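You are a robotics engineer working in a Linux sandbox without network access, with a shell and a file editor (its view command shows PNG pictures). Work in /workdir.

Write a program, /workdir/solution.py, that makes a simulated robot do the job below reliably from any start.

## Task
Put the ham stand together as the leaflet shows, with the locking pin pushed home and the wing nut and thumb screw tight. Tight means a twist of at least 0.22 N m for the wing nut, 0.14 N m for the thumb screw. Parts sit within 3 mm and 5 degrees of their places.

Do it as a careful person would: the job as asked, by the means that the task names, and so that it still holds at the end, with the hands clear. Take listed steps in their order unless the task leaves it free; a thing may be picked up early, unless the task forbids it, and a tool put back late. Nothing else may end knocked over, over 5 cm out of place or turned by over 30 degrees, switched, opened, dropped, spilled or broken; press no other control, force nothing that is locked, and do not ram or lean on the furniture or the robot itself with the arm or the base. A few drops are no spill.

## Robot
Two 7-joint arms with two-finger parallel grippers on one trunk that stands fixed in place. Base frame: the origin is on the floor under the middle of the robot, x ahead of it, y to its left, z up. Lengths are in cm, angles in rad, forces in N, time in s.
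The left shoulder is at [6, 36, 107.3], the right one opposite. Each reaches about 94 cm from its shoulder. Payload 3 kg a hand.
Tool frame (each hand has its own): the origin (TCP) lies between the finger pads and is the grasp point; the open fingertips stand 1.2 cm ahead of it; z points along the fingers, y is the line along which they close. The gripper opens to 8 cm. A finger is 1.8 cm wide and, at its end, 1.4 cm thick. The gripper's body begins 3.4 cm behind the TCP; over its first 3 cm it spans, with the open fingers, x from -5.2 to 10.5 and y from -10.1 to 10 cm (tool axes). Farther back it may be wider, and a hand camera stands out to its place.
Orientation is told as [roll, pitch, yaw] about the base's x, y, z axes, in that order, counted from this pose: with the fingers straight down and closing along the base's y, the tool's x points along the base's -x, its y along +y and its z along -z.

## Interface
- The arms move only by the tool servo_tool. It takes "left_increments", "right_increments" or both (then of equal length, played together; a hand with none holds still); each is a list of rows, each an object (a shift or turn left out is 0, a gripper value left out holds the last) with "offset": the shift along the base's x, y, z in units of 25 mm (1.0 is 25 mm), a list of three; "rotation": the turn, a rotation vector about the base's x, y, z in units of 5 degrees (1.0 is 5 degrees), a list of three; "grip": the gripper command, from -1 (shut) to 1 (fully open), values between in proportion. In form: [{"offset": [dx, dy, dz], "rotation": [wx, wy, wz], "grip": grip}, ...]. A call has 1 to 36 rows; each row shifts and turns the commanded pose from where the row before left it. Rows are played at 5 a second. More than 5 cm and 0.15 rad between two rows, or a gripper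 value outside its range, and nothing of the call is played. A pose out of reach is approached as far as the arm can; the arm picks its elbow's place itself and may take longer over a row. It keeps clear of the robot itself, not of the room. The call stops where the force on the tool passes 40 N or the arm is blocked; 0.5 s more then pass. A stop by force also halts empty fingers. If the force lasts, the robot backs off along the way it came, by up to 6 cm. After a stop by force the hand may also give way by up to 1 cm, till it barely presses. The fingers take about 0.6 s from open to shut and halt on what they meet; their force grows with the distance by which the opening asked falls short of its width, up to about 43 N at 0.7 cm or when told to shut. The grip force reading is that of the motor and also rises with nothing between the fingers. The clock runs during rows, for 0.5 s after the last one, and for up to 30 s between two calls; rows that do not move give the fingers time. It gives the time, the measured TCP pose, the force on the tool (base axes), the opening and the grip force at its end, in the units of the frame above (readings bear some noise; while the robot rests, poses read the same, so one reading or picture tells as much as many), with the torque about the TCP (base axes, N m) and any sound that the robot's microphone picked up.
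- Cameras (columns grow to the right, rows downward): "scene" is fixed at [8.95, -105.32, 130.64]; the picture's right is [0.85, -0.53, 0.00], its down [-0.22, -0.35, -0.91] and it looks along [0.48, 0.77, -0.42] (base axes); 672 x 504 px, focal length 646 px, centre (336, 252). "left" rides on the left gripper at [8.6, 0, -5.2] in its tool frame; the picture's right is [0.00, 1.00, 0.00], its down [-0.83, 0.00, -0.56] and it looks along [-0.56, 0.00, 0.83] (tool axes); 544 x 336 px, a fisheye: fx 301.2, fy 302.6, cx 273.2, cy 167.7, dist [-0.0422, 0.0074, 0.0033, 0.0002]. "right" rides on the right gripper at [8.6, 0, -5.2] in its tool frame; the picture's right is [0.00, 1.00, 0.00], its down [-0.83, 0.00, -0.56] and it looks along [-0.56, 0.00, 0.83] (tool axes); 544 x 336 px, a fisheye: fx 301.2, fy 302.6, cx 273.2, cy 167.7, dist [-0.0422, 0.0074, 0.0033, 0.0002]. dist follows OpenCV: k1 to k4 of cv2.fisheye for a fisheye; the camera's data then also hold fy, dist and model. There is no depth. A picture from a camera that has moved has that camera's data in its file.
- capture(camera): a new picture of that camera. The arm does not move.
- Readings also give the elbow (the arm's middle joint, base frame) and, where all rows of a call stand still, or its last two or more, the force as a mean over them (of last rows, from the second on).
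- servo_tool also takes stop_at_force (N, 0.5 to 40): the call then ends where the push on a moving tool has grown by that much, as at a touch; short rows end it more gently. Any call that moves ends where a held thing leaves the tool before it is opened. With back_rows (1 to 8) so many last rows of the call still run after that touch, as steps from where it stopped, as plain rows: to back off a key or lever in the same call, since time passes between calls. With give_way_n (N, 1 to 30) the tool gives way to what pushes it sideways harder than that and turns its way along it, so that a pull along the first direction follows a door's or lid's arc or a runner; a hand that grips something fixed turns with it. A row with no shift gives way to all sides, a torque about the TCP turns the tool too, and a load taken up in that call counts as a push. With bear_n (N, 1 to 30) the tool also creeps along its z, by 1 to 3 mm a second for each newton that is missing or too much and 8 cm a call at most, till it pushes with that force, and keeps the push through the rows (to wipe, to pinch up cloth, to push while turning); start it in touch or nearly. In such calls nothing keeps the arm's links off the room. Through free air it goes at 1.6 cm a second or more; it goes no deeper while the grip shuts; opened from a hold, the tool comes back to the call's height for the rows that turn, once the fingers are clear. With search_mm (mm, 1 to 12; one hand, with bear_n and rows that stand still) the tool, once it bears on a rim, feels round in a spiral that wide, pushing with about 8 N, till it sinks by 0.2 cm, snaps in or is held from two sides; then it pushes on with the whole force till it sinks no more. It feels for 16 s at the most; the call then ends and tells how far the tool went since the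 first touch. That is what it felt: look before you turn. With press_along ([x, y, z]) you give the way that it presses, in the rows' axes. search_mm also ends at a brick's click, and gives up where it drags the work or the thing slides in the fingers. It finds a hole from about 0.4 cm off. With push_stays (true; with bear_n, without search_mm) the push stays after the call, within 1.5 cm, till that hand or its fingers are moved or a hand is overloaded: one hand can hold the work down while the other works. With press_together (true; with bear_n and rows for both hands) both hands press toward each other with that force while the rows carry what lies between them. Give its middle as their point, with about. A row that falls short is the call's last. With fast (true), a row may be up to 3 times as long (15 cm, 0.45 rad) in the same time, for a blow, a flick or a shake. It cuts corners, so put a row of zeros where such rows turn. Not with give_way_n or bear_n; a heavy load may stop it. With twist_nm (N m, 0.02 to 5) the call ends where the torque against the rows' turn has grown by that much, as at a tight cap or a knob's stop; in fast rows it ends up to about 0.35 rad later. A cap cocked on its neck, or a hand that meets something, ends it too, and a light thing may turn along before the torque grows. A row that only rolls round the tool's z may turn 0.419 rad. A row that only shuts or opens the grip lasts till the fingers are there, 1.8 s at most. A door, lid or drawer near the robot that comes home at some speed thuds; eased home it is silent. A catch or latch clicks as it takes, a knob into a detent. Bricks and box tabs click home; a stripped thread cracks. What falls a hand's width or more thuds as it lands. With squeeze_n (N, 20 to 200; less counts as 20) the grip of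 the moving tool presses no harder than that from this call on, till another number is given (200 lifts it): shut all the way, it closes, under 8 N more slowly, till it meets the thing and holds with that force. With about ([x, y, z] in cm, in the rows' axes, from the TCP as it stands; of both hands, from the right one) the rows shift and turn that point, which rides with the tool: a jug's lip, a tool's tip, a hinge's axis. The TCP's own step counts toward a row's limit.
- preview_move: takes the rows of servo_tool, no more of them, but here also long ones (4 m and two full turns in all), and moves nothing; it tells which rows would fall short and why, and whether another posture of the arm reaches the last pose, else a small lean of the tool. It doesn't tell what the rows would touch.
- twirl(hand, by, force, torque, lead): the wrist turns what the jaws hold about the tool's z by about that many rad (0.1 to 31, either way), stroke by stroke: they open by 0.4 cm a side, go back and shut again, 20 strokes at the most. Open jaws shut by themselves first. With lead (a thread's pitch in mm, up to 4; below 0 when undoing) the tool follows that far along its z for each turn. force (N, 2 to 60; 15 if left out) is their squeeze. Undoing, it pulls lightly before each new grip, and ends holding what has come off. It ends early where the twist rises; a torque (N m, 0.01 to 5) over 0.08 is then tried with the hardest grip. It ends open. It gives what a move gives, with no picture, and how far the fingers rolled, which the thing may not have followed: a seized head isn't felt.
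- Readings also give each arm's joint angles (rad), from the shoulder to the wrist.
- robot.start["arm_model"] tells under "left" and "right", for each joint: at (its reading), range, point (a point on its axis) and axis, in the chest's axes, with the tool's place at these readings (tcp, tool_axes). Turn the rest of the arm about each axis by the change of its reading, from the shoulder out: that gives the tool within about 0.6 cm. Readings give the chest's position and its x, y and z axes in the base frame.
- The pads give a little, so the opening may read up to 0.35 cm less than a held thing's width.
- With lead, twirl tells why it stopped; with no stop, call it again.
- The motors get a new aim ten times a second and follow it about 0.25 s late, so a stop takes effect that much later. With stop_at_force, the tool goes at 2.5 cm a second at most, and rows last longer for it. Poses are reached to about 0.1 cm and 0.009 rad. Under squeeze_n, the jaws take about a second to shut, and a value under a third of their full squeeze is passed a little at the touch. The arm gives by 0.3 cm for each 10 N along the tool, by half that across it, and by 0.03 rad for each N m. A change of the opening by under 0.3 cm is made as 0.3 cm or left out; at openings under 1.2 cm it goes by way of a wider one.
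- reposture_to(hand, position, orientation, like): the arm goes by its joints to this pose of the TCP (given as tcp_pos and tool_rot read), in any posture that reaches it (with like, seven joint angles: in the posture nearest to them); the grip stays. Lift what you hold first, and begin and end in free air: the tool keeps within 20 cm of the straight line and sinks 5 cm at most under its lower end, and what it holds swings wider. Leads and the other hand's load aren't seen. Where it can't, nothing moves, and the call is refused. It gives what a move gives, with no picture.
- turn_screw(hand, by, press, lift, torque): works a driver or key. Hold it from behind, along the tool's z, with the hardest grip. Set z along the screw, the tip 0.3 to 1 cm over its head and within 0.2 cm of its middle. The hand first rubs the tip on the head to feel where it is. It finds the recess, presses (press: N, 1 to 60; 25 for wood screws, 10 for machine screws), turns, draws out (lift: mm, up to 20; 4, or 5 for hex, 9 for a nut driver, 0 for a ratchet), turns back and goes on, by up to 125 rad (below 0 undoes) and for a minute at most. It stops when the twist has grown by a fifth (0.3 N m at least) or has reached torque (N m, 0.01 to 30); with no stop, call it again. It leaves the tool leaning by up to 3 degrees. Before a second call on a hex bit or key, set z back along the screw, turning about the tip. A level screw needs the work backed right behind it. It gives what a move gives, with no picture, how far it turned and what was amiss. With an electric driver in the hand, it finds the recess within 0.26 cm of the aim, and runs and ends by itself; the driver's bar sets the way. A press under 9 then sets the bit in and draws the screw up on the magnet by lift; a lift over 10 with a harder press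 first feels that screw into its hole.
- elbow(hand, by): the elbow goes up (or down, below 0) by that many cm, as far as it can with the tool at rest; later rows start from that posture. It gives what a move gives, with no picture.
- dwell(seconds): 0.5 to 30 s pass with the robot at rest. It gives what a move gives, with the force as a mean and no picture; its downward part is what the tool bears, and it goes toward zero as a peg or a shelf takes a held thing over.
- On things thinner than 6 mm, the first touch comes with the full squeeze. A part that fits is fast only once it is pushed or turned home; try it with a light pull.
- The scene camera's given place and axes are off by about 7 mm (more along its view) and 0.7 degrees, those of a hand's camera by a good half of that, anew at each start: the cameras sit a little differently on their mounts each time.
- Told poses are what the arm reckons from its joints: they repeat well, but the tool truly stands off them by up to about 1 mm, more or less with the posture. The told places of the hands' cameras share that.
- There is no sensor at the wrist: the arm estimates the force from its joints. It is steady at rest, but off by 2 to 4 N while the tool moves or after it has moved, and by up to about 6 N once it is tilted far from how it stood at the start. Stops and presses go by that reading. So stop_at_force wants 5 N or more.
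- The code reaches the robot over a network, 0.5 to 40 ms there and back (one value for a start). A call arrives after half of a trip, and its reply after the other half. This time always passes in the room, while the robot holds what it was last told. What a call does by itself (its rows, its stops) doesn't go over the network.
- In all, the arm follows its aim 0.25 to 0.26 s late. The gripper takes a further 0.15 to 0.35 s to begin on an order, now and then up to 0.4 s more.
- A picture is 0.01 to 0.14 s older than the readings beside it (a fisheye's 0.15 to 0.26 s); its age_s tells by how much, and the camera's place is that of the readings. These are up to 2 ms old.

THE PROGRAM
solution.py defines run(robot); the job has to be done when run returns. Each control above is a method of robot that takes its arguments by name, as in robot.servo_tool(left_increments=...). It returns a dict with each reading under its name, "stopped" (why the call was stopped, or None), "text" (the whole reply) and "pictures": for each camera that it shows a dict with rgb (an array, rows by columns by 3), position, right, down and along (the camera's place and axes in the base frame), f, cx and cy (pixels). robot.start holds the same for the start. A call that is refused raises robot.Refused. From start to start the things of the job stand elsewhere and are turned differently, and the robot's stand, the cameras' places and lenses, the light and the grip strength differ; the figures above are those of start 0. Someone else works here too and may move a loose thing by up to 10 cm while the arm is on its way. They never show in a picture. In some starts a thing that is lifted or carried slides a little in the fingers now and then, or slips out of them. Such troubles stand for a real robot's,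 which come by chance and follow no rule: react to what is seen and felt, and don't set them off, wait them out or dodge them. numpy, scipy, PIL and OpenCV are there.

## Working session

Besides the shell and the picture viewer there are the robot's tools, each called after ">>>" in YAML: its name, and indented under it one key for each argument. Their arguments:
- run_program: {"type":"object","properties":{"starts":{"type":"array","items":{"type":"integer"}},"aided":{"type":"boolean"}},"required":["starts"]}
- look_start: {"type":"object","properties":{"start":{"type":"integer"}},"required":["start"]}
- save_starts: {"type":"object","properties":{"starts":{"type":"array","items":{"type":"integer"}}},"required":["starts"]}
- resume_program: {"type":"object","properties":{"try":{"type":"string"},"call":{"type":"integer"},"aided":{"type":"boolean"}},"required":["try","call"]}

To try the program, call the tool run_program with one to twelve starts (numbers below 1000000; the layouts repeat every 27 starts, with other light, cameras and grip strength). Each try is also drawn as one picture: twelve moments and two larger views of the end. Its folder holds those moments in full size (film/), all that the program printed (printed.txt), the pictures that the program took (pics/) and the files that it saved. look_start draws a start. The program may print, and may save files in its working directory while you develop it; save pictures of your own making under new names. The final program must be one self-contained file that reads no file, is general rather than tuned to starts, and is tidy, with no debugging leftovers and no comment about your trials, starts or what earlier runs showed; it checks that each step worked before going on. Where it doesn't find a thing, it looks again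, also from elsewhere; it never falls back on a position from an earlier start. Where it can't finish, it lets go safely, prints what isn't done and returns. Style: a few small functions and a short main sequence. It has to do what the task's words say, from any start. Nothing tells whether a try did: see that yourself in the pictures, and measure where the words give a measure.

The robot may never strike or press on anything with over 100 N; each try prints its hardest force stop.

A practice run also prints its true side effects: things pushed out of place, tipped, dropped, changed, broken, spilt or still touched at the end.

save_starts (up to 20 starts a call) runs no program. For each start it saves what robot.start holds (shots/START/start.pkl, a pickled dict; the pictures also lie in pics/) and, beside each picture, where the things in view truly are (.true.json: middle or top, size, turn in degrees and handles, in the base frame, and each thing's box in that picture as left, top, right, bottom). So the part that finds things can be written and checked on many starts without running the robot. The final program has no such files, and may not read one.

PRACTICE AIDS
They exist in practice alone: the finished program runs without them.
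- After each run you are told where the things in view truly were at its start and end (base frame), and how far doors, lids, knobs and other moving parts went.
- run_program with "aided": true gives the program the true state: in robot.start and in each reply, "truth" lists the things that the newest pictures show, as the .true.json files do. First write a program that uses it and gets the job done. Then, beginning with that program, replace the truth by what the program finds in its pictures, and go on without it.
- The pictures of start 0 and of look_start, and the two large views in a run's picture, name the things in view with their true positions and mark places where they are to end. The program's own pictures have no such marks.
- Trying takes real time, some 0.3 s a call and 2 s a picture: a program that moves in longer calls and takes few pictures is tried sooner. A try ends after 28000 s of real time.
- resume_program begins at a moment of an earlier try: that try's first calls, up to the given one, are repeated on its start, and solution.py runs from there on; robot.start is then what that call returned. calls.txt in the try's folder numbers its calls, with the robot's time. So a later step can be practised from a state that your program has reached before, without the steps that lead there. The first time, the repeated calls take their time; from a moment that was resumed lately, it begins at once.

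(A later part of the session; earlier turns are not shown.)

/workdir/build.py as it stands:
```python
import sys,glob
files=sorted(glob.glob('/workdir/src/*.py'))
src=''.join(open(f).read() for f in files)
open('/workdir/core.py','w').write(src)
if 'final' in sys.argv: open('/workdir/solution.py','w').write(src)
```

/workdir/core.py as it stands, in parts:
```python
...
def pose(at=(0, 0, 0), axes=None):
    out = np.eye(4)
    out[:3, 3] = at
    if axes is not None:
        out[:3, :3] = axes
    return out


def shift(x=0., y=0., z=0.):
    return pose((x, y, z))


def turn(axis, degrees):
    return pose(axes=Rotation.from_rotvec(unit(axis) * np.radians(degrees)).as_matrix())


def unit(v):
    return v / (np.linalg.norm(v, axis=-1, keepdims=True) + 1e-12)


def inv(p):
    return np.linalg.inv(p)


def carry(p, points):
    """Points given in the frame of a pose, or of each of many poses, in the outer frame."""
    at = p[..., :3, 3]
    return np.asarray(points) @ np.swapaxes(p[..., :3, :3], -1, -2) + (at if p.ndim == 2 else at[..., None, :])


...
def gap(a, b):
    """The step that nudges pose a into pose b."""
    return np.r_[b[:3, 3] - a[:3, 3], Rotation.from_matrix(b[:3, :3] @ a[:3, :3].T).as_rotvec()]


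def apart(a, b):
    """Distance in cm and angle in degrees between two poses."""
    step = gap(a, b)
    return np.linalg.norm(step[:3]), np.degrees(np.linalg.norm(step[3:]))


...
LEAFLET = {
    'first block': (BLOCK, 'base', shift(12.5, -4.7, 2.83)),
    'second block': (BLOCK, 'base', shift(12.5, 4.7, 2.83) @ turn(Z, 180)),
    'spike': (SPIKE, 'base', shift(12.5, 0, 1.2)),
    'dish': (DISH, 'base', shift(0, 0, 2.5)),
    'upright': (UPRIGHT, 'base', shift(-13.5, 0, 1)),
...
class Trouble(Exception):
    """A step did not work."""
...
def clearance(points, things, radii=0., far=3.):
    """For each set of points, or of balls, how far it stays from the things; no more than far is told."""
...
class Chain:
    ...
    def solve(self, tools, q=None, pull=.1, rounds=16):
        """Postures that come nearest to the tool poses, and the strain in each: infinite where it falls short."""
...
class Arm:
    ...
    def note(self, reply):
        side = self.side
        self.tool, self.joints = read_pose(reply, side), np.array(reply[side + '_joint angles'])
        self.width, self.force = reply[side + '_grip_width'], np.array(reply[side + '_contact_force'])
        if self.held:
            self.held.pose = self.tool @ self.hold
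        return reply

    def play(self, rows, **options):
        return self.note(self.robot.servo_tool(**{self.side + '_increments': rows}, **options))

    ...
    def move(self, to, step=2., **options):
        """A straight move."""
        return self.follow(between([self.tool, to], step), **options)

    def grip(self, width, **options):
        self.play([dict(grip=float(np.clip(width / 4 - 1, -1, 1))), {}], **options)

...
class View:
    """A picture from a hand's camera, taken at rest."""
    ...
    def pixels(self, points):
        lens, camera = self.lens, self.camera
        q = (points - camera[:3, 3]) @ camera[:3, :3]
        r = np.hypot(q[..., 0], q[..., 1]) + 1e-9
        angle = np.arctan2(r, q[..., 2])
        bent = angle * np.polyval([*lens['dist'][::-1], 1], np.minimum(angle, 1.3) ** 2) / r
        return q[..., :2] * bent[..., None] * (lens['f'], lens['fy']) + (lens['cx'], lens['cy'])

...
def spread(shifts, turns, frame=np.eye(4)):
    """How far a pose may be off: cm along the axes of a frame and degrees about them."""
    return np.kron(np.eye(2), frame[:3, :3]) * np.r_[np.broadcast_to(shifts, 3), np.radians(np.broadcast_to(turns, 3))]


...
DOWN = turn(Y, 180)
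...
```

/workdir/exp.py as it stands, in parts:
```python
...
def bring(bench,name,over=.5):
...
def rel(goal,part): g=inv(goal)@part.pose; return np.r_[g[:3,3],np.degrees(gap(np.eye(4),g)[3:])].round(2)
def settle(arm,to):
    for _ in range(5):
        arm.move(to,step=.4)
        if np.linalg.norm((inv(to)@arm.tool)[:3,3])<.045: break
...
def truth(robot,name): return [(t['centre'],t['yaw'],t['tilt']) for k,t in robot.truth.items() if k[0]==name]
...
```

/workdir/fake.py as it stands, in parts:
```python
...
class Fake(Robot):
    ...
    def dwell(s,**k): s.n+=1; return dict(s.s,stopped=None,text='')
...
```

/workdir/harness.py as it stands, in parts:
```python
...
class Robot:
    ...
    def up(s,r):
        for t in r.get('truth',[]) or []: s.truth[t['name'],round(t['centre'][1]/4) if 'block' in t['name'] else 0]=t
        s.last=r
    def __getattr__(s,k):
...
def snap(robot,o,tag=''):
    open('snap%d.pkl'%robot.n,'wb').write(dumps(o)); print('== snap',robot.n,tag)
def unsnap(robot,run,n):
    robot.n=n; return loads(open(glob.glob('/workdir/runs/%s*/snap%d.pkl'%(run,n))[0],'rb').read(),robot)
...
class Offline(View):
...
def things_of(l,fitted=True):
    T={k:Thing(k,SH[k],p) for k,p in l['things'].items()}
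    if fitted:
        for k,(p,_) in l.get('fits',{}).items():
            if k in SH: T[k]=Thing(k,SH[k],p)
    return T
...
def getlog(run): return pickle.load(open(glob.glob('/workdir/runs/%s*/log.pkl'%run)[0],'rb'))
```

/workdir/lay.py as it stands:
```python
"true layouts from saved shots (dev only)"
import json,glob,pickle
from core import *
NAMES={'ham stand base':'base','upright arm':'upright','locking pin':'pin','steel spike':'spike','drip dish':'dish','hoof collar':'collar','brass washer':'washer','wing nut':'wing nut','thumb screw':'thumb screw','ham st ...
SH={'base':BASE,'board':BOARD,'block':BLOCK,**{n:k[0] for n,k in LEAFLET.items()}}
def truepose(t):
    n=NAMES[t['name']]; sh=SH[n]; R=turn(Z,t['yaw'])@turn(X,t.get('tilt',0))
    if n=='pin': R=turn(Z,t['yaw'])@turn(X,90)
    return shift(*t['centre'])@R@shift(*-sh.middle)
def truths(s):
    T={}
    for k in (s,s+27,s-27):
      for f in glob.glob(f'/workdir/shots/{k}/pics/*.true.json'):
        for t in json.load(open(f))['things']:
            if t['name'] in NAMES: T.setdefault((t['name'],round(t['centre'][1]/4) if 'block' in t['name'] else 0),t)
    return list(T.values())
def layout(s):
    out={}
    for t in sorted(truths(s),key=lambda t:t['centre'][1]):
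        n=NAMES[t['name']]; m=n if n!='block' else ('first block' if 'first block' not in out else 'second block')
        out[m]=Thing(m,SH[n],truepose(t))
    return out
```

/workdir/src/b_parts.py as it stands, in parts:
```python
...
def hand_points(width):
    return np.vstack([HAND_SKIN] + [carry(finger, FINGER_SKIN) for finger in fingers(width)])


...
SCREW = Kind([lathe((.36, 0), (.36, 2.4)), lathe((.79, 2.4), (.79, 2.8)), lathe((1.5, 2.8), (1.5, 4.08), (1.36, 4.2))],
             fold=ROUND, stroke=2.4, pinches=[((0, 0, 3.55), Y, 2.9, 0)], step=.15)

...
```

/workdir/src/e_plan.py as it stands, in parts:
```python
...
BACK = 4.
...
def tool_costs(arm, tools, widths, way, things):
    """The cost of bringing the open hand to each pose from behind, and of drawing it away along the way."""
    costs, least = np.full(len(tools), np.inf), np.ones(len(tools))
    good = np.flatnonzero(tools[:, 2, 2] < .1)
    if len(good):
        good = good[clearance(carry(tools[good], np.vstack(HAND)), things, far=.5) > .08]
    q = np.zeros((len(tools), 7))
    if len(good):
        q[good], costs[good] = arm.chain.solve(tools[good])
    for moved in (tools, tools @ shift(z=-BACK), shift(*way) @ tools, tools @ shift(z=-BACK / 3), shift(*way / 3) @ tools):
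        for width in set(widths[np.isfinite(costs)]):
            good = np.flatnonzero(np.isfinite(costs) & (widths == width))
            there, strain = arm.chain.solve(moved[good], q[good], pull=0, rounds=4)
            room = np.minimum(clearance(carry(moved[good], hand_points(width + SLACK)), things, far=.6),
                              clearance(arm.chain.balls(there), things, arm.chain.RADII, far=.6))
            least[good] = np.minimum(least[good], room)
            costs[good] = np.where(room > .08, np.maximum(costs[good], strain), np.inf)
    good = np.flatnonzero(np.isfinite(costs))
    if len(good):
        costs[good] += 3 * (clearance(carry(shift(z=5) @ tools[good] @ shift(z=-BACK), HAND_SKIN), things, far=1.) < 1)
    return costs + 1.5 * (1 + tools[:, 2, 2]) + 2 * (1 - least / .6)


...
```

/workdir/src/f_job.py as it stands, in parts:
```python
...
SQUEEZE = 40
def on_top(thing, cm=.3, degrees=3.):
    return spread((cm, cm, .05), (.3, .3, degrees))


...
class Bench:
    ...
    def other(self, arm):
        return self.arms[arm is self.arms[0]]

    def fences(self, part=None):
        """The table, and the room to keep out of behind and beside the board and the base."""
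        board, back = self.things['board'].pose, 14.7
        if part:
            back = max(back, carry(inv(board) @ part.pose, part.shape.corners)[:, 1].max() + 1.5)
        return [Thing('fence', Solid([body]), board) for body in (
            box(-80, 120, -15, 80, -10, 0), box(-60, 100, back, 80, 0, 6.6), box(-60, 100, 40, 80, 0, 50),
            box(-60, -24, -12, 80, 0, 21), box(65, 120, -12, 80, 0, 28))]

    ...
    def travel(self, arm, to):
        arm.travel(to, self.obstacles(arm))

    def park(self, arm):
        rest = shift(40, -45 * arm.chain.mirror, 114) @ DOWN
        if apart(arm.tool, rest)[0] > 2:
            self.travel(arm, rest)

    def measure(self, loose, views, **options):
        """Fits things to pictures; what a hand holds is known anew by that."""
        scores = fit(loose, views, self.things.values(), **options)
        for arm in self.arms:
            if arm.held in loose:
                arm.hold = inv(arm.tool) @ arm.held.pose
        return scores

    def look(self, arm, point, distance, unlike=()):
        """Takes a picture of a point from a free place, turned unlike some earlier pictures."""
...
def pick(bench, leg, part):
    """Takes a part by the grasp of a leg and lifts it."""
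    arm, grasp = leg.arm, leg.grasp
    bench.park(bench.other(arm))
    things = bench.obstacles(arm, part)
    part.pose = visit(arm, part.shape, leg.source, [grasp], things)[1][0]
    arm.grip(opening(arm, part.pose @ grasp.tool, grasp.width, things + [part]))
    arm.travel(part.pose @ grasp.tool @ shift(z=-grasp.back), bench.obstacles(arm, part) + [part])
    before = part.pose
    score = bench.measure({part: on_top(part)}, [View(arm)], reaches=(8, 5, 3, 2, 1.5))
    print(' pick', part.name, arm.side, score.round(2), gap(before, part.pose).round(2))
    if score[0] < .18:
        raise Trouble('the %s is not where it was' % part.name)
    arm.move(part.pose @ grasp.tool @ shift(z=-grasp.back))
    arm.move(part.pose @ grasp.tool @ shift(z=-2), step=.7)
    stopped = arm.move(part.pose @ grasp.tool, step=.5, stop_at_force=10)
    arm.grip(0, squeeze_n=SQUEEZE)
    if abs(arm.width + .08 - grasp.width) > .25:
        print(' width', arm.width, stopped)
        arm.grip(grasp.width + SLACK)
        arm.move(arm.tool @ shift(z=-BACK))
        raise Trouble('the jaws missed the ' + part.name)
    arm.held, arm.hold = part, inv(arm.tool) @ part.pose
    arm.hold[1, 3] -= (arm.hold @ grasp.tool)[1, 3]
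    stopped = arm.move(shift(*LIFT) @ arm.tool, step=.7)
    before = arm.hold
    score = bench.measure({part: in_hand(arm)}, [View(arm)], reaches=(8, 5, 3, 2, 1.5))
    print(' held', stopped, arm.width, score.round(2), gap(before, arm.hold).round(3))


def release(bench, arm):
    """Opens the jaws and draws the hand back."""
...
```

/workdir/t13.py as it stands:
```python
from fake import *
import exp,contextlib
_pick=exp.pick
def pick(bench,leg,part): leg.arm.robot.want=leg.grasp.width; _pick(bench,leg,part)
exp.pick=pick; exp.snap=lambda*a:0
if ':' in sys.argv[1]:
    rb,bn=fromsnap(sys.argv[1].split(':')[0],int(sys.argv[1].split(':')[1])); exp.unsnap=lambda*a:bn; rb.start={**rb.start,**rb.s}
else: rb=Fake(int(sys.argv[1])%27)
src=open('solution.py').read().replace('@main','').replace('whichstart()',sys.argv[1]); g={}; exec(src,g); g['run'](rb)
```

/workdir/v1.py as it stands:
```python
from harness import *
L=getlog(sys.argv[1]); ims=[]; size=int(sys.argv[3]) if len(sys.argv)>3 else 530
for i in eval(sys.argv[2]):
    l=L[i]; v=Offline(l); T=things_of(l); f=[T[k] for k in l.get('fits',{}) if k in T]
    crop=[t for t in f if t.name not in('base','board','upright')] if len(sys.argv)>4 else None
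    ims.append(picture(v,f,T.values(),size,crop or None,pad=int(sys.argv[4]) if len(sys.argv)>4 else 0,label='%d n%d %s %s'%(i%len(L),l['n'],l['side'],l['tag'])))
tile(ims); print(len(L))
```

```bash
cd /workdir; sed -i 's/        s.last=r$/        s.last={**s.__dict__.get("last",{}),**r}/' harness.py
cat > solution.py <<'EOF'
import sys; sys.path.insert(0,'/workdir')
from exp import *
@main
def run(robot):
    bench=unsnap(robot,'023',271); CUR['bench']=bench; T=bench.things
    arm=bench.arms[1]; part=T['wing nut']; arm.note(robot.dwell(seconds=.5))
    tz=lambda:robot.last[arm.side+'_wrist_torque'][2]
    def tzm(n=3): return round(np.mean([tz()]+[arm.note(robot.dwell(seconds=.5)) and tz() for _ in range(n)]),2)
    seatp=T['upright'].pose@LEAFLET['wing nut'][2]
    tool=lambda h,a:seatp@shift(z=1.7+h)@turn(Z,180+a)@DOWN
    spin=lambda deg,n:[dict(rotation=list(arm.tool[:3,2]*deg/n/5))]*n
    for sq,lim in ((30,.5),(30,.5),(30,.5),(60,1.),(100,2.5)):
        arm.grip(5.4); arm.move(tool(0,40)); View(arm); print(truth(robot,'wing nut')); t0=tzm(); arm.grip(0,squeeze_n=sq); print('w',sq,arm.width,t0,tzm()); a=arm.tool
        for k in range(13):
            arm.play(spin(6,1)); an=apart(a,arm.tool)[1]; t=tzm(1); print(round(an),round(t-t0,2),arm.width,end=' | ')
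            if t-t0>lim: break
        View(arm); print(truth(robot,'wing nut'),truth(robot,'ham stand base'),truth(robot,'upright arm'))
    arm.grip(5.4); arm.move(shift(z=3)@arm.tool); part.pose=seatp; snap(robot,bench,'nut done')
EOF
python t13.py 023:271 | tail -3 | cut -c1-200
```

```text
[]
w 100 0.0 0.0 0.0
6 0.0 0.0 | 12 0.0 0.0 | 18 0.0 0.0 | 24 0.0 0.0 | 30 0.0 0.0 | 36 0.0 0.0 | 42 0.0 0.0 | 48 0.0 0.0 | 54 0.0 0.0 | 60 0.0 0.0 | 66 0.0 0.0 | 72 0.0 0.0 | 78 0.0 0.0 | [] [] []
```

>>> resume_program:
  try: "023_start37"
  call: 271
  aided: true

```text
start 37: the program ran to its end; ended at 589 s after 136 calls; force stops 0; side effects: none; picture: runs/024_start37/film.png
truly, at the start (base frame, cm): ham stand base middle [72.8, -15.0, 83.5], turned -91.0 degrees; upright arm middle [80.0, 37.1, 92.4], turned -90.0 degrees; locking pin middle [65.7, 22.0, 83.2], turned -90.0 degrees; cradle block middle [81.4, 22.5, 83.6], turned -90.0 degrees; cradle block middle [81.4, 14.5, 83.6], turned -90.0 degrees; steel spike middle [74.5, 12.5, 82.9], turned -90.0 degrees; drip dish middle [63.7, 37.5, 82.4], turned -90.0 degrees; hoof collar middle [72.0, 31.5, 85.3], turned -90.0 degrees; brass washer middle [63.5, 16.2, 82.4], turned -90.0 degrees; wing nut middle [63.0, 27.5, 82.5], turned 0.0 degrees; thumb screw middle [58.0, 7.9, 81.5], turned -147.0 degrees; ham stand parts board middle [71.5, 27.0, 81.7], turned -90.0 degrees; coffee pot middle [69.0, 58.0, 90.0], turned -40.0 degrees; ball of churro dough middle [90.8, -24.7, 82.2], turned 180.0 degrees
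truly, at the end (base frame, cm): ham stand base middle [72.7, -15.1, 83.5], turned -93.0 degrees; upright arm middle [73.2, -3.9, 92.0], turned -94.0 degrees; locking pin middle [65.9, -1.2, 85.0], turned -93.0 degrees; cradle block middle [81.4, 22.5, 83.6], turned -90.0 degrees; cradle block middle [81.4, 14.5, 83.6], turned -90.0 degrees; steel spike middle [74.5, 12.5, 82.9], turned -90.0 degrees; drip dish middle [63.7, 37.5, 82.4], turned -90.0 degrees; hoof collar middle [73.2, -3.9, 104.9], turned -92.0 degrees; brass washer middle [73.4, -0.9, 101.7], turned 3.0 degrees; wing nut middle [73.3, -1.0, 103.0], turned 98.0 degrees; thumb screw middle [58.0, 7.9, 81.5], turned -147.0 degrees; small clay dish middle [95.0, -5.0, 81.8], turned 180.0 degrees; ripe tomato middle [89.7, 18.0, 82.4], turned -150.0 degrees; ripe tomato middle [95.2, 11.1, 82.5], turned 180.0 degrees; ball of churro dough middle [90.8, -24.7, 82.2], turned 180.0 degrees; ham stand parts board middle [71.5, 27.0, 81.7], turned -90.0 degrees
[([73.4, -0.9, 103.0], 157.0, 0)]
w 30 1.53 -0.32 -0.26
5 0.39 1.56 | 11 0.42 1.57 | 17 0.58 1.58 | [([73.4, -0.9, 103.0], 145.0, 0)] [([73.0, -15.0, 83.5], -91.0, 0)] [([73.3, -3.8, 92.0], -92.0, 0)]
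[([73.4, -0.9, 103.0], 145.0, 0)]
w 30 1.52 -0.08 -0.14
6 -0.28 1.48 | 12 0.13 1.51 | 17 0.42 1.57 | 23 0.64 1.59 | [([73.4, -0.9, 103.0], 139.0, 0)] [([73.0, -15.0, 83.5], -91.0, 0)] [([73.3, -3.8, 92.0], -92.0, 0)]
[([73.4, -0.9, 103.0], 139.0, 0)]
w 30 1.57 -0.21 -0.23
6 -0.03 1.51 | 12 0.21 1.48 | 17 0.06 1.5 | 23 0.49 1.58 | 29 0.87 1.61 | [([73.4, -0.9, 103.0], 134.0, 0)] [([73.0, -15.0, 83.5], -91.0, 0)] [([73.3, -3.8, 92.0], -92.0, 0)]
[([73.4, -0.9, 103.0], 134.0, 0)]
w 60 1.61 -0.03 -0.08
6 -0.12 1.56 | 12 -0.03 1.51 | 18 0.14 1.51 | 23 0.23 1.56 | 29 0.41 1.66 | 34 0.61 1.69 | 40 0.89 1.71 | 46 0.97 1.77 | 52 1.13 1.85 | [([73.4, -0.9, 103.0], 115.0, 0)] [([73.0, -15.0, 83.5], -91.0, 0)] [([73.3, -3.9, 92.0], -92.0, 0)]
   [367 servo_tool] right hand out of reach, approached as far as the arm can: row 1 (row 1: the arm is stretched; short by 0.0 cm and 0.052 rad)
[([73.4, -0.9, 103.0], 114.0, 0)]
w 100 1.57 -0.24 -0.22
6 0.15 1.59 | 12 0.2 1.59 | 18 -0.02 1.59 | 24 0.08 1.56 | 30 -0.02 1.51 | 36 -0.04 1.48 | 42 0.36 1.5 | 47 0.51 1.56 | 52 1.1 1.72 | 57 1.18 1.93 | 63 1.54 2.01 | 69 1.62 2.09 | 75 1.66 2.17 | [([73.3, -1.0, 103.0], 98.0, 0)] [([72.7, -15.1, 83.5], -93.0, 0)] [([73.2, -4.0, 92.0], -94.0, 0)]
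   [406 servo_tool] right hand out of reach, approached as far as the arm can: row 1 (row 1: the arm is stretched; short by 0.0 cm and 0.07 rad)
== snap 407 nut done
real 252s
```

```bash
cd /workdir; cut -c1-500 runs/024_start37/printed.txt | head -70
```

```text
[([73.4, -0.9, 103.0], 157.0, 0)]
w 30 1.53 -0.32 -0.26
5 0.39 1.56 | 11 0.42 1.57 | 17 0.58 1.58 | [([73.4, -0.9, 103.0], 145.0, 0)] [([73.0, -15.0, 83.5], -91.0, 0)] [([73.3, -3.8, 92.0], -92.0, 0)]
[([73.4, -0.9, 103.0], 145.0, 0)]
w 30 1.52 -0.08 -0.14
6 -0.28 1.48 | 12 0.13 1.51 | 17 0.42 1.57 | 23 0.64 1.59 | [([73.4, -0.9, 103.0], 139.0, 0)] [([73.0, -15.0, 83.5], -91.0, 0)] [([73.3, -3.8, 92.0], -92.0, 0)]
[([73.4, -0.9, 103.0], 139.0, 0)]
w 30 1.57 -0.21 -0.23
6 -0.03 1.51 | 12 0.21 1.48 | 17 0.06 1.5 | 23 0.49 1.58 | 29 0.87 1.61 | [([73.4, -0.9, 103.0], 134.0, 0)] [([73.0, -15.0, 83.5], -91.0, 0)] [([73.3, -3.8, 92.0], -92.0, 0)]
[([73.4, -0.9, 103.0], 134.0, 0)]
w 60 1.61 -0.03 -0.08
6 -0.12 1.56 | 12 -0.03 1.51 | 18 0.14 1.51 | 23 0.23 1.56 | 29 0.41 1.66 | 34 0.61 1.69 | 40 0.89 1.71 | 46 0.97 1.77 | 52 1.13 1.85 | [([73.4, -0.9, 103.0], 115.0, 0)] [([73.0, -15.0, 83.5], -91.0, 0)] [([73.3, -3.9, 92.0], -92.0, 0)]
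   [367 servo_tool] right hand out of reach, approached as far as the arm can: row 1 (row 1: the arm is stretched; short by 0.0 cm and 0.052 rad)
[([73.4, -0.9, 103.0], 114.0, 0)]
w 100 1.57 -0.24 -0.22
6 0.15 1.59 | 12 0.2 1.59 | 18 -0.02 1.59 | 24 0.08 1.56 | 30 -0.02 1.51 | 36 -0.04 1.48 | 42 0.36 1.5 | 47 0.51 1.56 | 52 1.1 1.72 | 57 1.18 1.93 | 63 1.54 2.01 | 69 1.62 2.09 | 75 1.66 2.17 | [([73.3, -1.0, 103.0], 98.0, 0)] [([72.7, -15.1, 83.5], -93.0, 0)] [([73.2, -4.0, 92.0], -94.0, 0)]
   [406 servo_tool] right hand out of reach, approached as far as the arm can: row 1 (row 1: the arm is stretched; short by 0.0 cm and 0.07 rad)
== snap 407 nut done
real 252s
```

```bash
cd /workdir
python - <<'EOF'
import re
p='/workdir/src/b_parts.py'; s=open(p).read()
s=s.replace("pinches=[((0, 0, 3.55), Y, 2.9, 0)], step=.15)","pinches=[((0, 0, 3.55), Y, 2.9, 0), ((0, 0, 1.2), Y, .72, 1)], step=.15)")
open(p,'w').write(s)
p='/workdir/src/e_plan.py'; s=open(p).read()
s=s.replace("""    for moved in (tools, tools @ shift(z=-BACK), shift(*way) @ tools, tools @ shift(z=-BACK / 3), shift(*way / 3) @ tools):""",
"""    for moved in (tools, tools @ shift(z=-BACK), shift(*way) @ tools, tools @ shift(z=-BACK / 3), shift(*.4 * unit(way)) @ tools):""")
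s=s.replace("""            least[good] = np.minimum(least[good], room)
""","""            least[good] = np.minimum(least[good], room + .4 * (moved is tools))
""")
s=s.replace("+ 2 * (1 - least / .6)","+ 8 * (1 - least / .6).clip(0) ** 2")
open(p,'w').write(s)
p='/workdir/src/f_job.py'; s=open(p).read()
s=s.replace("""    arm.grip(0, squeeze_n=SQUEEZE)
    if abs""","""    if apart(arm.tool, part.pose @ grasp.tool)[0] > .5:
        View(arm)
        arm.move(arm.tool @ shift(z=-BACK))
        raise Trouble('the hand met something on its way to the ' + part.name)
    arm.grip(0, squeeze_n=SQUEEZE)
    if abs""")
open(p,'w').write(s)
EOF
python build.py
cat > solution.py <<'EOF'
import sys; sys.path.insert(0,'/workdir')
from exp import *
@main
def run(robot):
    bench=unsnap(robot,'023',271); CUR['bench']=bench; T=bench.things
    arm=bench.arms[1]; part=T['wing nut']; arm.note(robot.dwell(seconds=.5))
    tz=lambda:robot.last[arm.side+'_wrist_torque'][2]
    def tzm(n=3): return round(np.mean([tz()]+[arm.note(robot.dwell(seconds=.5)) and tz() for _ in range(n)]),2)
    spin=lambda deg,n:[dict(rotation=list(arm.tool[:3,2]*deg/n/5))]*n
    part.pose=T['upright'].pose@LEAFLET['wing nut'][2]; arm.grip(5.4); arm.move(shift(z=3)@arm.tool)
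    part=T['thumb screw']; vs=[]; bench.park(arm); arm=bench.arms[0]
    for _ in range(2): vs.append(bench.look(arm,part.middle,18,vs))
    b=part.pose,T['board'].pose; print(bench.measure({part:spread((.3,.3,.1),4),T['board']:on_top(part)},vs,reaches=(8,5,3,2,1.5)),gap(b[0],part.pose),gap(b[1],T['board'].pose))
    arm,goal=bring(bench,'thumb screw'); at=lambda z:goal@shift(z=z)@inv(arm.hold); print('tilt',arm.tool[2,2])
    settle(arm,at(2.6)); arm.play([{}]*8,bear_n=5,press_along=[0,0,-1]); print('bear',rel(goal,part),arm.force); View(arm); print(truth(robot,'thumb screw'))
    release(bench,arm); View(arm); print(truth(robot,'thumb screw')); snap(robot,bench,'screw set')
    seatp=T['collar'].pose@LEAFLET['thumb screw'][2]; h=rel(goal,part)[2]
    best=[]
    for a in bench.arms:
        for yaw in range(0,360,30):
            tools=np.array([seatp@shift(z=3.9+h)@turn(Z,yaw+x)@DOWN for x in (100,0,-100)]); q,c=a.chain.solve(tools); best.append((c.max()+10*(abs(np.diff(q[:,6])).max()>2.5),a.side,yaw,a))
    _,_,yaw,arm=min(best,key=lambda b:b[:3]); print(_,yaw,arm.side); bench.park(bench.other(arm)); arm.grip(4.4)
    tool=lambda h,a:seatp@shift(z=3.9+h)@turn(Z,yaw+a)@DOWN
    bench.travel(arm,tool(h+2.5,100)); print(bench.measure({T['collar']:spread((.2,.2,.1),.7),part:spread(.2,3)},[View(arm)]),rel(seatp,part)); seatp=T['collar'].pose@LEAFLET['thumb screw'][2]; print(rel(seatp,part))
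    arm.move(tool(h,100),step=1)
    for k in range(36):
        a=arm.joints[6]; c=robot.last.get('clock',0)
        st=arm.play([dict(grip=-1)]+spin(200,12),squeeze_n=20,twist_nm=.4)['stopped']; an=np.degrees(abs(arm.joints[6]-a)); print(k,c,arm.width,round(an),arm.force,tz())
        if st and 'torque' in st:
            t=tzm(); print('mean',t)
            if t>.1: break
        h=max(0,h-.125*an/360)
        g=gap(arm.tool@turn(Z,-an),tool(h,100)); arm.play([dict(grip=.1)]+spin(-an,9)+[dict(offset=list(g[:3]/2.5),rotation=list(np.degrees(g[3:])/5))])
        if k%3==2:
            part.pose=seatp@shift(z=h); sc=bench.measure({part:spread((.05,.05,.3),1)},[View(arm)],reaches=(8,5,3,2)); print('h',h,sc,rel(seatp,part),truth(robot,'thumb screw')); h=rel(seatp,part)[2]
    View(arm); print(truth(robot,'thumb screw')); snap(robot,bench,'tight')
    for sq,lim in ((20,.5),(40,1.)):
        arm.grip(4.4); arm.move(tool(h,0)); t0=tzm(); arm.grip(0,squeeze_n=sq); print('w',sq,arm.width,t0,tzm()); a=arm.tool
        for k in range(13):
            arm.play(spin(6,1)); an=apart(a,arm.tool)[1]; t=tzm(1); print(round(an),round(t-t0,2),arm.width,end=' | ')
            if t-t0>lim: break
        View(arm); print(truth(robot,'thumb screw'),truth(robot,'hoof collar'))
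    arm.grip(4.4); arm.move(shift(z=2.5)@arm.tool); View(arm)
EOF
python t13.py 023:271 | cut -c1-200 | (head -16; tail -3)
```

```text
[0.5 0.5] [ 0.  0.  0. -0.  0.  0.] [0. 0. 0. 0. 0. 0.]
 pick thumb screw right [0.5] [ 0.  0.  0. -0.  0.  0.]
 held None 2.82 [0.5] [ 0. -0.  0.  0. -0. -0.]
 hover [0.5 0.5] [-0.  0.  0. -0. -0.  0.] [0. 0. 0. 0. 0. 0.]
 hover [0.5 0.5] [ 0.  0. -0.  0.  0. -0.] [0. 0. 0. 0. 0. 0.]
tilt -0.4971359741705907
bear [ 0.  -0.   2.6  0.   0.   0. ] [0. 0. 0.]
[]
[]
right 150 right
[0.5 0.5] [  -0.     0.     2.6    0.    -0.  -180. ]
[  -0.     0.     2.6    0.    -0.  -180. ]
0 0.0 2.82 193 [0. 0. 0.] 0.0
1 0.0 2.82 193 [0. 0. 0.] 0.0
2 0.0 2.82 193 [0. 0. 0.] 0.0
h 2.398971413659444 [0.5] [ 0.   0.   2.4  0.   0.  -0. ] []
```

```bash
cd /workdir; sed -i 's/a=arm.joints\[6\]; c=/a=arm.tool; c=/; s/an=np.degrees(abs(arm.joints\[6\]-a))/an=(heading(inv(a)@arm.tool)+30)%360-30/' solution.py; python t13.py 023:271 > /tmp/o.txt 2>&1; sed -n '10,16p' /tmp/o.txt | cut -c1-200; tail -2 /tmp/o.txt
```

```text
right 150 right
[0.5 0.5] [  -0.     0.     2.6    0.    -0.  -180. ]
[  -0.     0.     2.6    0.    -0.  -180. ]
0 0.0 2.82 200 [0. 0. 0.] 0.0
1 0.0 2.82 200 [0. 0. 0.] 0.0
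2 0.0 2.82 200 [0. 0. 0.] 0.0
h 2.3916666699368414 [0.5] [ 0.    0.    2.39  0.    0.   -0.  ] []
w 40 2.82 0.0 0.0
6 0.0 2.82 | 12 0.0 2.82 | 18 0.0 2.82 | 24 0.0 2.82 | 30 0.0 2.82 | 36 0.0 2.82 | 42 0.0 2.82 | 48 0.0 2.82 | 54 0.0 2.82 | 60 0.0 2.82 | 66 0.0 2.82 | 72 0.0 2.82 | 78 0.0 2.82 | [] []
```

>>> resume_program:
  try: "023_start37"
  call: 271
  aided: true

```text
start 37: the program ran to its end; ended at 502 s after 21 calls; force stops 0; side effects: none; picture: runs/025_start37/film.png
truly, at the start (base frame, cm): ham stand base middle [72.8, -15.0, 83.5], turned -91.0 degrees; upright arm middle [80.0, 37.1, 92.4], turned -90.0 degrees; locking pin middle [65.7, 22.0, 83.2], turned -90.0 degrees; cradle block middle [81.4, 22.5, 83.6], turned -90.0 degrees; cradle block middle [81.4, 14.5, 83.6], turned -90.0 degrees; steel spike middle [74.5, 12.5, 82.9], turned -90.0 degrees; drip dish middle [63.7, 37.5, 82.4], turned -90.0 degrees; hoof collar middle [72.0, 31.5, 85.3], turned -90.0 degrees; brass washer middle [63.5, 16.2, 82.4], turned -90.0 degrees; wing nut middle [63.0, 27.5, 82.5], turned 0.0 degrees; thumb screw middle [58.0, 7.9, 81.5], turned -147.0 degrees; ham stand parts board middle [71.5, 27.0, 81.7], turned -90.0 degrees; coffee pot middle [69.0, 58.0, 90.0], turned -40.0 degrees; ball of churro dough middle [90.8, -24.7, 82.2], turned 180.0 degrees
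truly, at the end (base frame, cm): ham stand base middle [73.0, -15.0, 83.5], turned -91.0 degrees; upright arm middle [73.3, -3.8, 92.0], turned -92.0 degrees; locking pin middle [66.0, -1.3, 85.0], turned -92.0 degrees; cradle block middle [81.4, 22.5, 83.6], turned -90.0 degrees; cradle block middle [81.4, 14.5, 83.6], turned -90.0 degrees; steel spike middle [74.5, 12.5, 82.9], turned -90.0 degrees; drip dish middle [63.7, 37.5, 82.4], turned -90.0 degrees; hoof collar middle [73.3, -3.8, 104.9], turned -90.0 degrees; wing nut middle [73.4, -0.9, 103.0], turned 157.0 degrees; thumb screw middle [58.0, 7.9, 81.5], turned -147.0 degrees; ham stand parts board middle [71.5, 27.0, 81.7], turned -90.0 degrees; ripe tomato middle [89.7, 18.0, 82.4], turned -150.0 degrees; coffee pot middle [69.0, 58.0, 90.0], turned -40.0 degrees; ripe tomato middle [95.2, 11.1, 82.5], turned 180.0 degrees; small clay dish middle [95.0, -5.0, 81.8], turned 180.0 degrees; ripe tomato middle [95.1, 25.2, 82.5], turned -120.0 degrees
[0.427 0.503] [ 0.241  0.204  0.075 -0.029 -0.008  0.122] [ 0.009  0.035  0.005 -0.002  0.006  0.001]
 pick thumb screw right [0.35] [-0.04 -0.11 -0.    0.    0.    0.02]
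   [289 servo_tool] stopped in row 4 (right hand): force; 
Traceback (most recent call last):
  File "/workdir/harness.py", line 49, in run
    try: go(Robot(robot))
         ~~^^^^^^^^^^^^^^
  File "solution.py", line 14, in run
    arm,goal=bring(bench,'thumb screw'); at=lambda z:goal@shift(z=z)@inv(arm.hold); print('tilt',arm.tool[2,2])
             ~~~~~^^^^^^^^^^^^^^^^^^^^^
  File "/workdir/exp.py", line 24, in bring
    pick(bench,leg,part)
    ~~~~^^^^^^^^^^^^^^^^
  File "/workdir/core.py", line 827, in pick
    raise Trouble('the hand met something on its way to the ' + part.name)
core.Trouble: the hand met something on its way to the thumb screw

real 46s
```

```bash
cd /workdir; cut -c1-300 runs/025_start37/printed.txt | head -70
```

```text
[0.427 0.503] [ 0.241  0.204  0.075 -0.029 -0.008  0.122] [ 0.009  0.035  0.005 -0.002  0.006  0.001]
 pick thumb screw right [0.35] [-0.04 -0.11 -0.    0.    0.    0.02]
   [289 servo_tool] stopped in row 4 (right hand): force; 
Traceback (most recent call last):
  File "/workdir/harness.py", line 49, in run
    try: go(Robot(robot))
         ~~^^^^^^^^^^^^^^
  File "solution.py", line 14, in run
    arm,goal=bring(bench,'thumb screw'); at=lambda z:goal@shift(z=z)@inv(arm.hold); print('tilt',arm.tool[2,2])
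             ~~~~~^^^^^^^^^^^^^^^^^^^^^
  File "/workdir/exp.py", line 24, in bring
    pick(bench,leg,part)
    ~~~~^^^^^^^^^^^^^^^^
  File "/workdir/core.py", line 827, in pick
    raise Trouble('the hand met something on its way to the ' + part.name)
core.Trouble: the hand met something on its way to the thumb screw

real 46s
```

```bash
cd /workdir; python v1.py 025 "[0,1,2,3]" 780; tail -8 runs/025_start37/calls.txt | cut -c1-300; python - <<'EOF'
from harness import *
L=getlog('025')
for l in L[-2:]:
    T=things_of(l); print(l['tool'],l['width']); print(T['thumb screw'].pose); 
    for k in('board','thumb screw'): print(k,clearance(carry(l['tool'],hand_points(l['width']))[None],[T[k]]))
    print(carry(l['tool'],hand_points(l['width']))[:,2].min())
EOF
```

```text
4
285 496.2 s dwell
286 496.2 s capture
287 497.0 s servo_tool
288 498.1 s servo_tool
289 499.5 s servo_tool
290 500.6 s dwell
291 500.6 s capture
292 502.1 s servo_tool
[[ 0.337 -0.64   0.69  54.19 ]
 [-0.786 -0.595 -0.168  9.7  ]
 [ 0.518 -0.486 -0.704 84.32 ]
 [ 0.     0.     0.     1.   ]] 3.75
[[ 0.425 -0.622 -0.657 59.342]
 [ 0.26  -0.612  0.747  6.239]
 [-0.867 -0.488 -0.098 81.719]
 [ 0.     0.     0.     1.   ]]
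board [2.76]
thumb screw [1.924]
80.77429169658195
[[ 0.356 -0.626  0.694 55.94 ]
 [-0.777 -0.611 -0.152  9.16 ]
 [ 0.519 -0.485 -0.703 82.43 ]
 [ 0.     0.     0.     1.   ]] 3.75
[[ 0.425 -0.622 -0.657 59.342]
 [ 0.26  -0.612  0.747  6.239]
 [-0.867 -0.488 -0.098 81.719]
 [ 0.     0.     0.     1.   ]]
board [0.878]
thumb screw [0.375]
78.88422115194336
```

View /tmp/a.png

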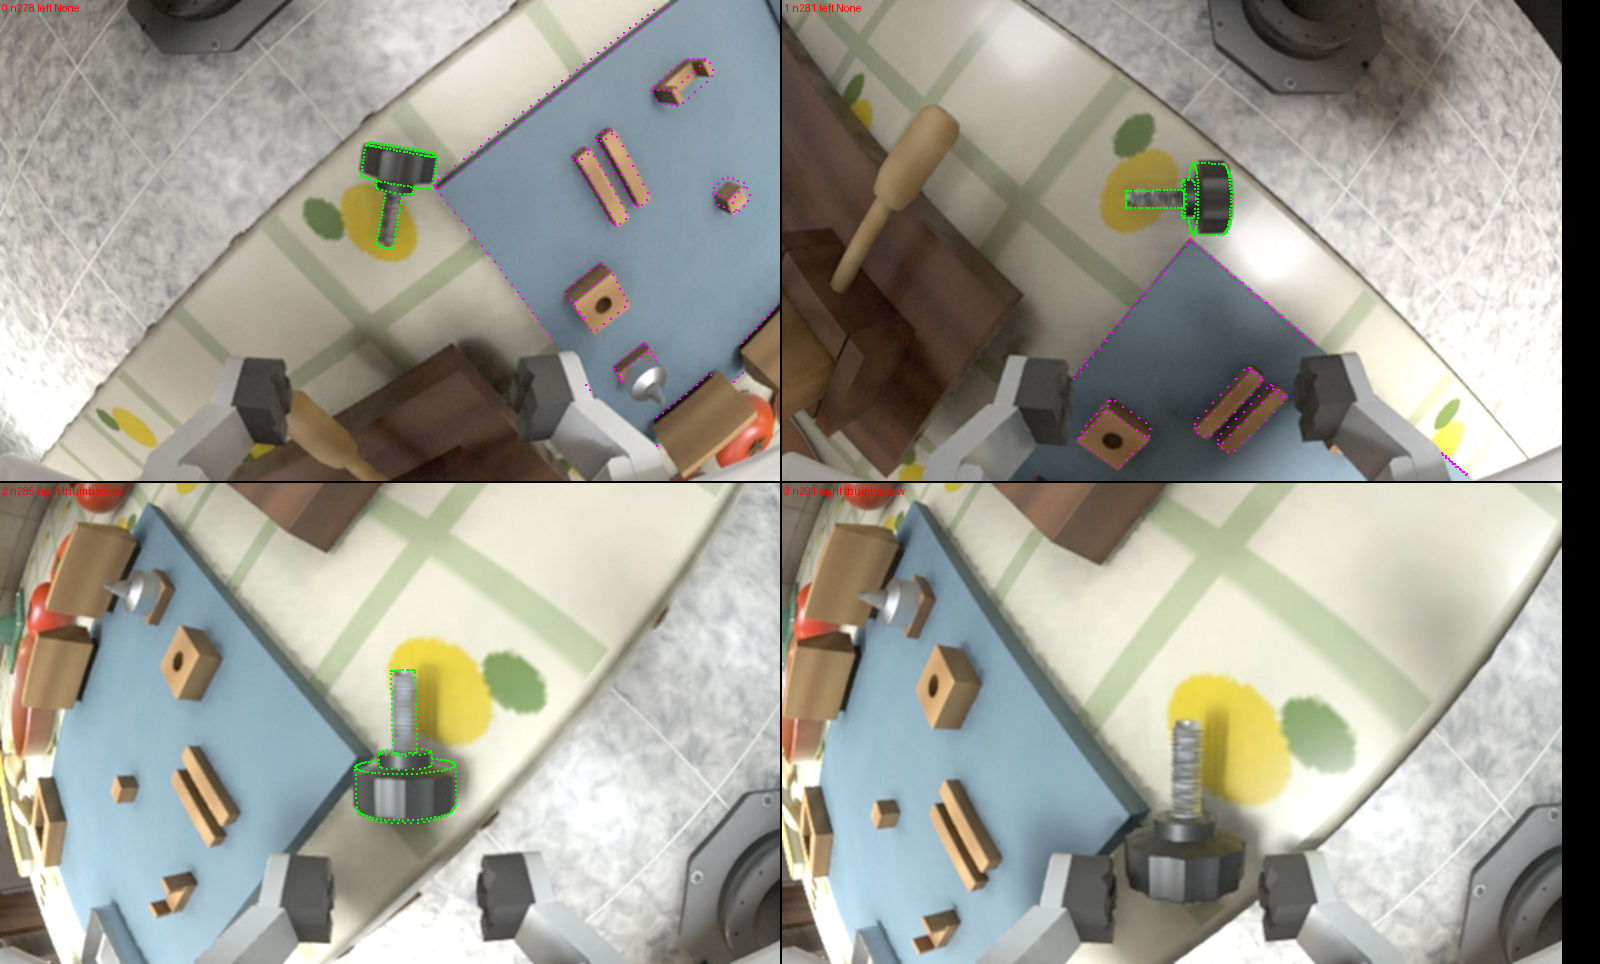

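```bash
cd /workdir; python - <<'EOF'
from harness import *
from scipy.optimize import least_squares
L=getlog('025'); k=780/544
for i,pts in ((0,[(430,88),(250,235),(100,385)]),(1,[(1000-782,8),(1300-782,220),(1500-782,410)]),(2,[(600,680-483),(400,880-483)])):
    v=Offline(L[i])
    for p in pts:
        r=least_squares(lambda x:v.pixels(np.r_[x,80.][None])[0]-np.array(p)/k,[56,10]); print(i,r.x)
EOF
```

```text
0 [55.6   12.129]
0 [55.266  1.258]
0 [ 54.904 -16.339]
1 [56.024 -5.664]
1 [54.995 13.024]
1 [54.229 33.11 ]
2 [54.949  2.657]
2 [55.329 12.026]
```

```bash
cd /workdir; sed -i 's/box(-80, 120, -15, 80, -10, 0)/box(-80, 120, -45, 80, -30, 0)/' src/f_job.py; python build.py; python t13.py 023:271 > /tmp/o.txt 2>&1; sed -n '1,14p' /tmp/o.txt | cut -c1-200; tail -2 /tmp/o.txt
```

```text
[0.5 0.5] [ 0.  0.  0. -0.  0.  0.] [0. 0. 0. 0. 0. 0.]
 pick thumb screw right [0.5] [ 0.  0.  0. -0.  0.  0.]
 held None 0.64 [0.5] [ 0. -0.  0.  0.  0. -0.]
 down [0.5] [-0. -0.  0.  0. -0.  0.]
 stood None [-0.  -0.  -0.1  0.  -0.  -0. ] [0. 0. 0.]
 pick thumb screw left [0.5] [0. 0. 0. 0. 0. 0.]
 held None 2.82 [0.5] [ 0. -0.  0. -0. -0. -0.]
 hover [0.5 0.5] [ 0.  0.  0. -0.  0. -0.] [0. 0. 0. 0. 0. 0.]
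 hover [0.5 0.5] [ 0.  0.  0. -0. -0.  0.] [0. 0. 0. 0. 0. 0.]
tilt -0.7094254678870351
bear [ 0.   0.   2.6 -0.   0.  -0. ] [0. 0. 0.]
[]
[]
right 150 right
w 40 2.82 0.0 0.0
6 0.0 2.82 | 12 0.0 2.82 | 18 0.0 2.82 | 24 0.0 2.82 | 30 0.0 2.82 | 36 0.0 2.82 | 42 0.0 2.82 | 48 0.0 2.82 | 54 0.0 2.82 | 60 0.0 2.82 | 66 0.0 2.82 | 72 0.0 2.82 | 78 0.0 2.82 | [] []
```

>>> resume_program:
  try: "023_start37"
  call: 271
  aided: true

```text
start 37: the program ran to its end; ended at 961 s after 242 calls; force stops 0; side effects: none; picture: runs/026_start37/film.png
truly, at the start (base frame, cm): ham stand base middle [72.8, -15.0, 83.5], turned -91.0 degrees; upright arm middle [80.0, 37.1, 92.4], turned -90.0 degrees; locking pin middle [65.7, 22.0, 83.2], turned -90.0 degrees; cradle block middle [81.4, 22.5, 83.6], turned -90.0 degrees; cradle block middle [81.4, 14.5, 83.6], turned -90.0 degrees; steel spike middle [74.5, 12.5, 82.9], turned -90.0 degrees; drip dish middle [63.7, 37.5, 82.4], turned -90.0 degrees; hoof collar middle [72.0, 31.5, 85.3], turned -90.0 degrees; brass washer middle [63.5, 16.2, 82.4], turned -90.0 degrees; wing nut middle [63.0, 27.5, 82.5], turned 0.0 degrees; thumb screw middle [58.0, 7.9, 81.5], turned -147.0 degrees; ham stand parts board middle [71.5, 27.0, 81.7], turned -90.0 degrees; coffee pot middle [69.0, 58.0, 90.0], turned -40.0 degrees; ball of churro dough middle [90.8, -24.7, 82.2], turned 180.0 degrees
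truly, at the end (base frame, cm): ham stand base middle [73.0, -15.0, 83.5], turned -91.0 degrees; upright arm middle [73.3, -3.8, 92.0], turned -92.0 degrees; locking pin middle [66.0, -1.3, 85.0], turned -92.0 degrees; cradle block middle [81.4, 22.5, 83.6], turned -90.0 degrees; cradle block middle [81.4, 14.5, 83.6], turned -90.0 degrees; steel spike middle [74.5, 12.5, 82.9], turned -90.0 degrees; drip dish middle [63.7, 37.5, 82.4], turned -90.0 degrees; hoof collar middle [73.3, -3.8, 104.9], turned -90.0 degrees; brass washer middle [73.4, -0.8, 101.7], turned 5.0 degrees; wing nut middle [73.4, -0.9, 103.0], turned 157.0 degrees; thumb screw middle [73.3, -36.5, 82.3], turned -49.0 degrees; small clay dish middle [95.0, -5.0, 81.8], turned 180.0 degrees; ball of churro dough middle [90.8, -24.7, 82.2], turned 180.0 degrees; coffee pot middle [69.0, 58.0, 90.0], turned -40.0 degrees; ripe tomato middle [95.2, 11.1, 82.5], turned 180.0 degrees; ripe tomato middle [89.7, 18.0, 82.4], turned -150.0 degrees
 0.02 200 [ 1.3  0.9 -0.1] -0.26
10 664.3 0.06 201 [0.4 0.  0.8] -0.15
11 672.2 0.0 201 [0.4 1.1 1.4] -0.42
h 1.1410694288825276 [0.111] [-0.    0.    1.06 -0.06  0.35 -0.01] [([73.3, -36.5, 82.3], -49.0, 170)]
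12 681.2 0.0 201 [0.9 1.7 0.7] -0.16
13 689.1 0.0 201 [1.3 3.  0. ] -0.26
14 697.0 0.0 200 [-1.3  2.3  0.1] -0.2
h 0.8511088299026591 [0.092] [ 0.   -0.    0.81 -0.03  0.18 -0.01] [([73.3, -36.5, 82.3], -49.0, 170)]
15 705.9 0.0 200 [ 1.8  1.2 -0.1] -0.14
16 714.2 0.0 201 [0.7 1.1 0. ] -0.21
17 723.5 0.0 201 [1.5 0.  2.1] -0.18
h 0.601209523024965 [0.118] [ 0.   -0.01  0.54 -0.18 -0.16  0.02] [([73.3, -36.5, 82.3], -49.0, 170)]
18 732.4 0.0 200 [1.  1.2 0.9] -0.1
19 740.2 0.08 200 [1.  1.  1.1] -0.08
20 748.0 0.0 200 [-0.9  1.8  2.6] -0.05
h 0.33138840250565516 [0.137] [-0.01  0.01  0.24  0.01 -0.12 -0.01] [([73.3, -36.5, 82.3], -49.0, 170)]
21 756.9 0.02 200 [0.6 2.  1.1] -0.22
22 764.6 0.0 200 [1.6 2.4 2. ] -0.12
23 772.2 0.04 201 [1.5 0.1 1. ] -0.3
h 0.031248218662503616 [0.117] [-0.01 -0.    0.04 -0.28 -0.37 -0.  ] [([73.3, -36.5, 82.3], -49.0, 170)]
24 781.1 0.0 200 [ 0.1 -0.3  1.3] -0.21
25 788.8 0.03 200 [-1.   2.1  0.6] -0.17
26 796.8 0.04 201 [0.  0.3 2.1] -0.06
h 0 [0.125] [ 0.    0.01  0.07  0.28  0.02 -0.  ] [([73.3, -36.5, 82.3], -49.0, 170)]
27 806.1 0.0 200 [-1.4  1.   0.4] -0.22
28 814.2 0.0 201 [1.6 0.4 0.7] -0.16
29 822.0 0.06 200 [-0.1  1.2  2.9] -0.08
h 0 [0.123] [ 0.01 -0.    0.03 -0.2  -0.12  0.03] [([73.3, -36.5, 82.3], -49.0, 170)]
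30 830.8 0.0 200 [2.6 1.1 0.9] -0.32
31 840.1 0.08 200 [2.7 0.1 1.3] -0.11
32 848.0 0.0 200 [0.6 0.7 1.2] -0.12
h 0 [0.14] [ 0.   -0.    0.1  -0.01 -0.09  0.01] [([73.3, -36.5, 82.3], -49.0, 170)]
33 856.6 0.0 200 [ 0.  -0.7 -0.4] -0.22
34 866.3 0.0 201 [1.1 1.3 2.5] -0.09
35 874.0 0.0 201 [1.2 1.4 0.2] -0.29
h 0 [0.116] [ 0.    0.    0.02  0.15 -0.08  0.03] [([73.3, -36.5, 82.3], -49.0, 170)]
[([73.3, -36.5, 82.3], -49.0, 170)]
== snap 435 tight
w 20 0.0 -0.23 -0.23
6 -0.04 0.0 | 12 0.06 0.0 | 18 0.0 0.0 | 24 0.07 0.0 | 30 -0.02 0.0 | 36 -0.01 0.0 | 42 -0.09 0.0 | 48 -0.04 0.0 | 54 -0.05 0.0 | 60 0.05 0.0 | 66 0.05 0.0 | 72 0.03 0.0 | 78 0.21 0.0 | [([73.3, -36.5, 82.3], -49.0, 170)] [([73.3, -3.8, 104.9], -90.0, 0)]
w 40 0.0 -0.28 -0.28
6 0.15 0.0 | 12 -0.03 0.0 | 18 0.14 0.0 | 24 0.17 0.0 | 30 -0.11 0.0 | 36 0.15 0.0 | 42 0.24 0.0 | 48 0.12 0.0 | 54 -0.04 0.0 | 60 0.18 0.0 | 66 0.12 0.0 | 72 0.1 0.0 | 78 -0.11 0.0 | [([73.3, -36.5, 82.3], -49.0, 170)] [([73.3, -3.8, 104.9], -90.0, 0)]
real 496s
```

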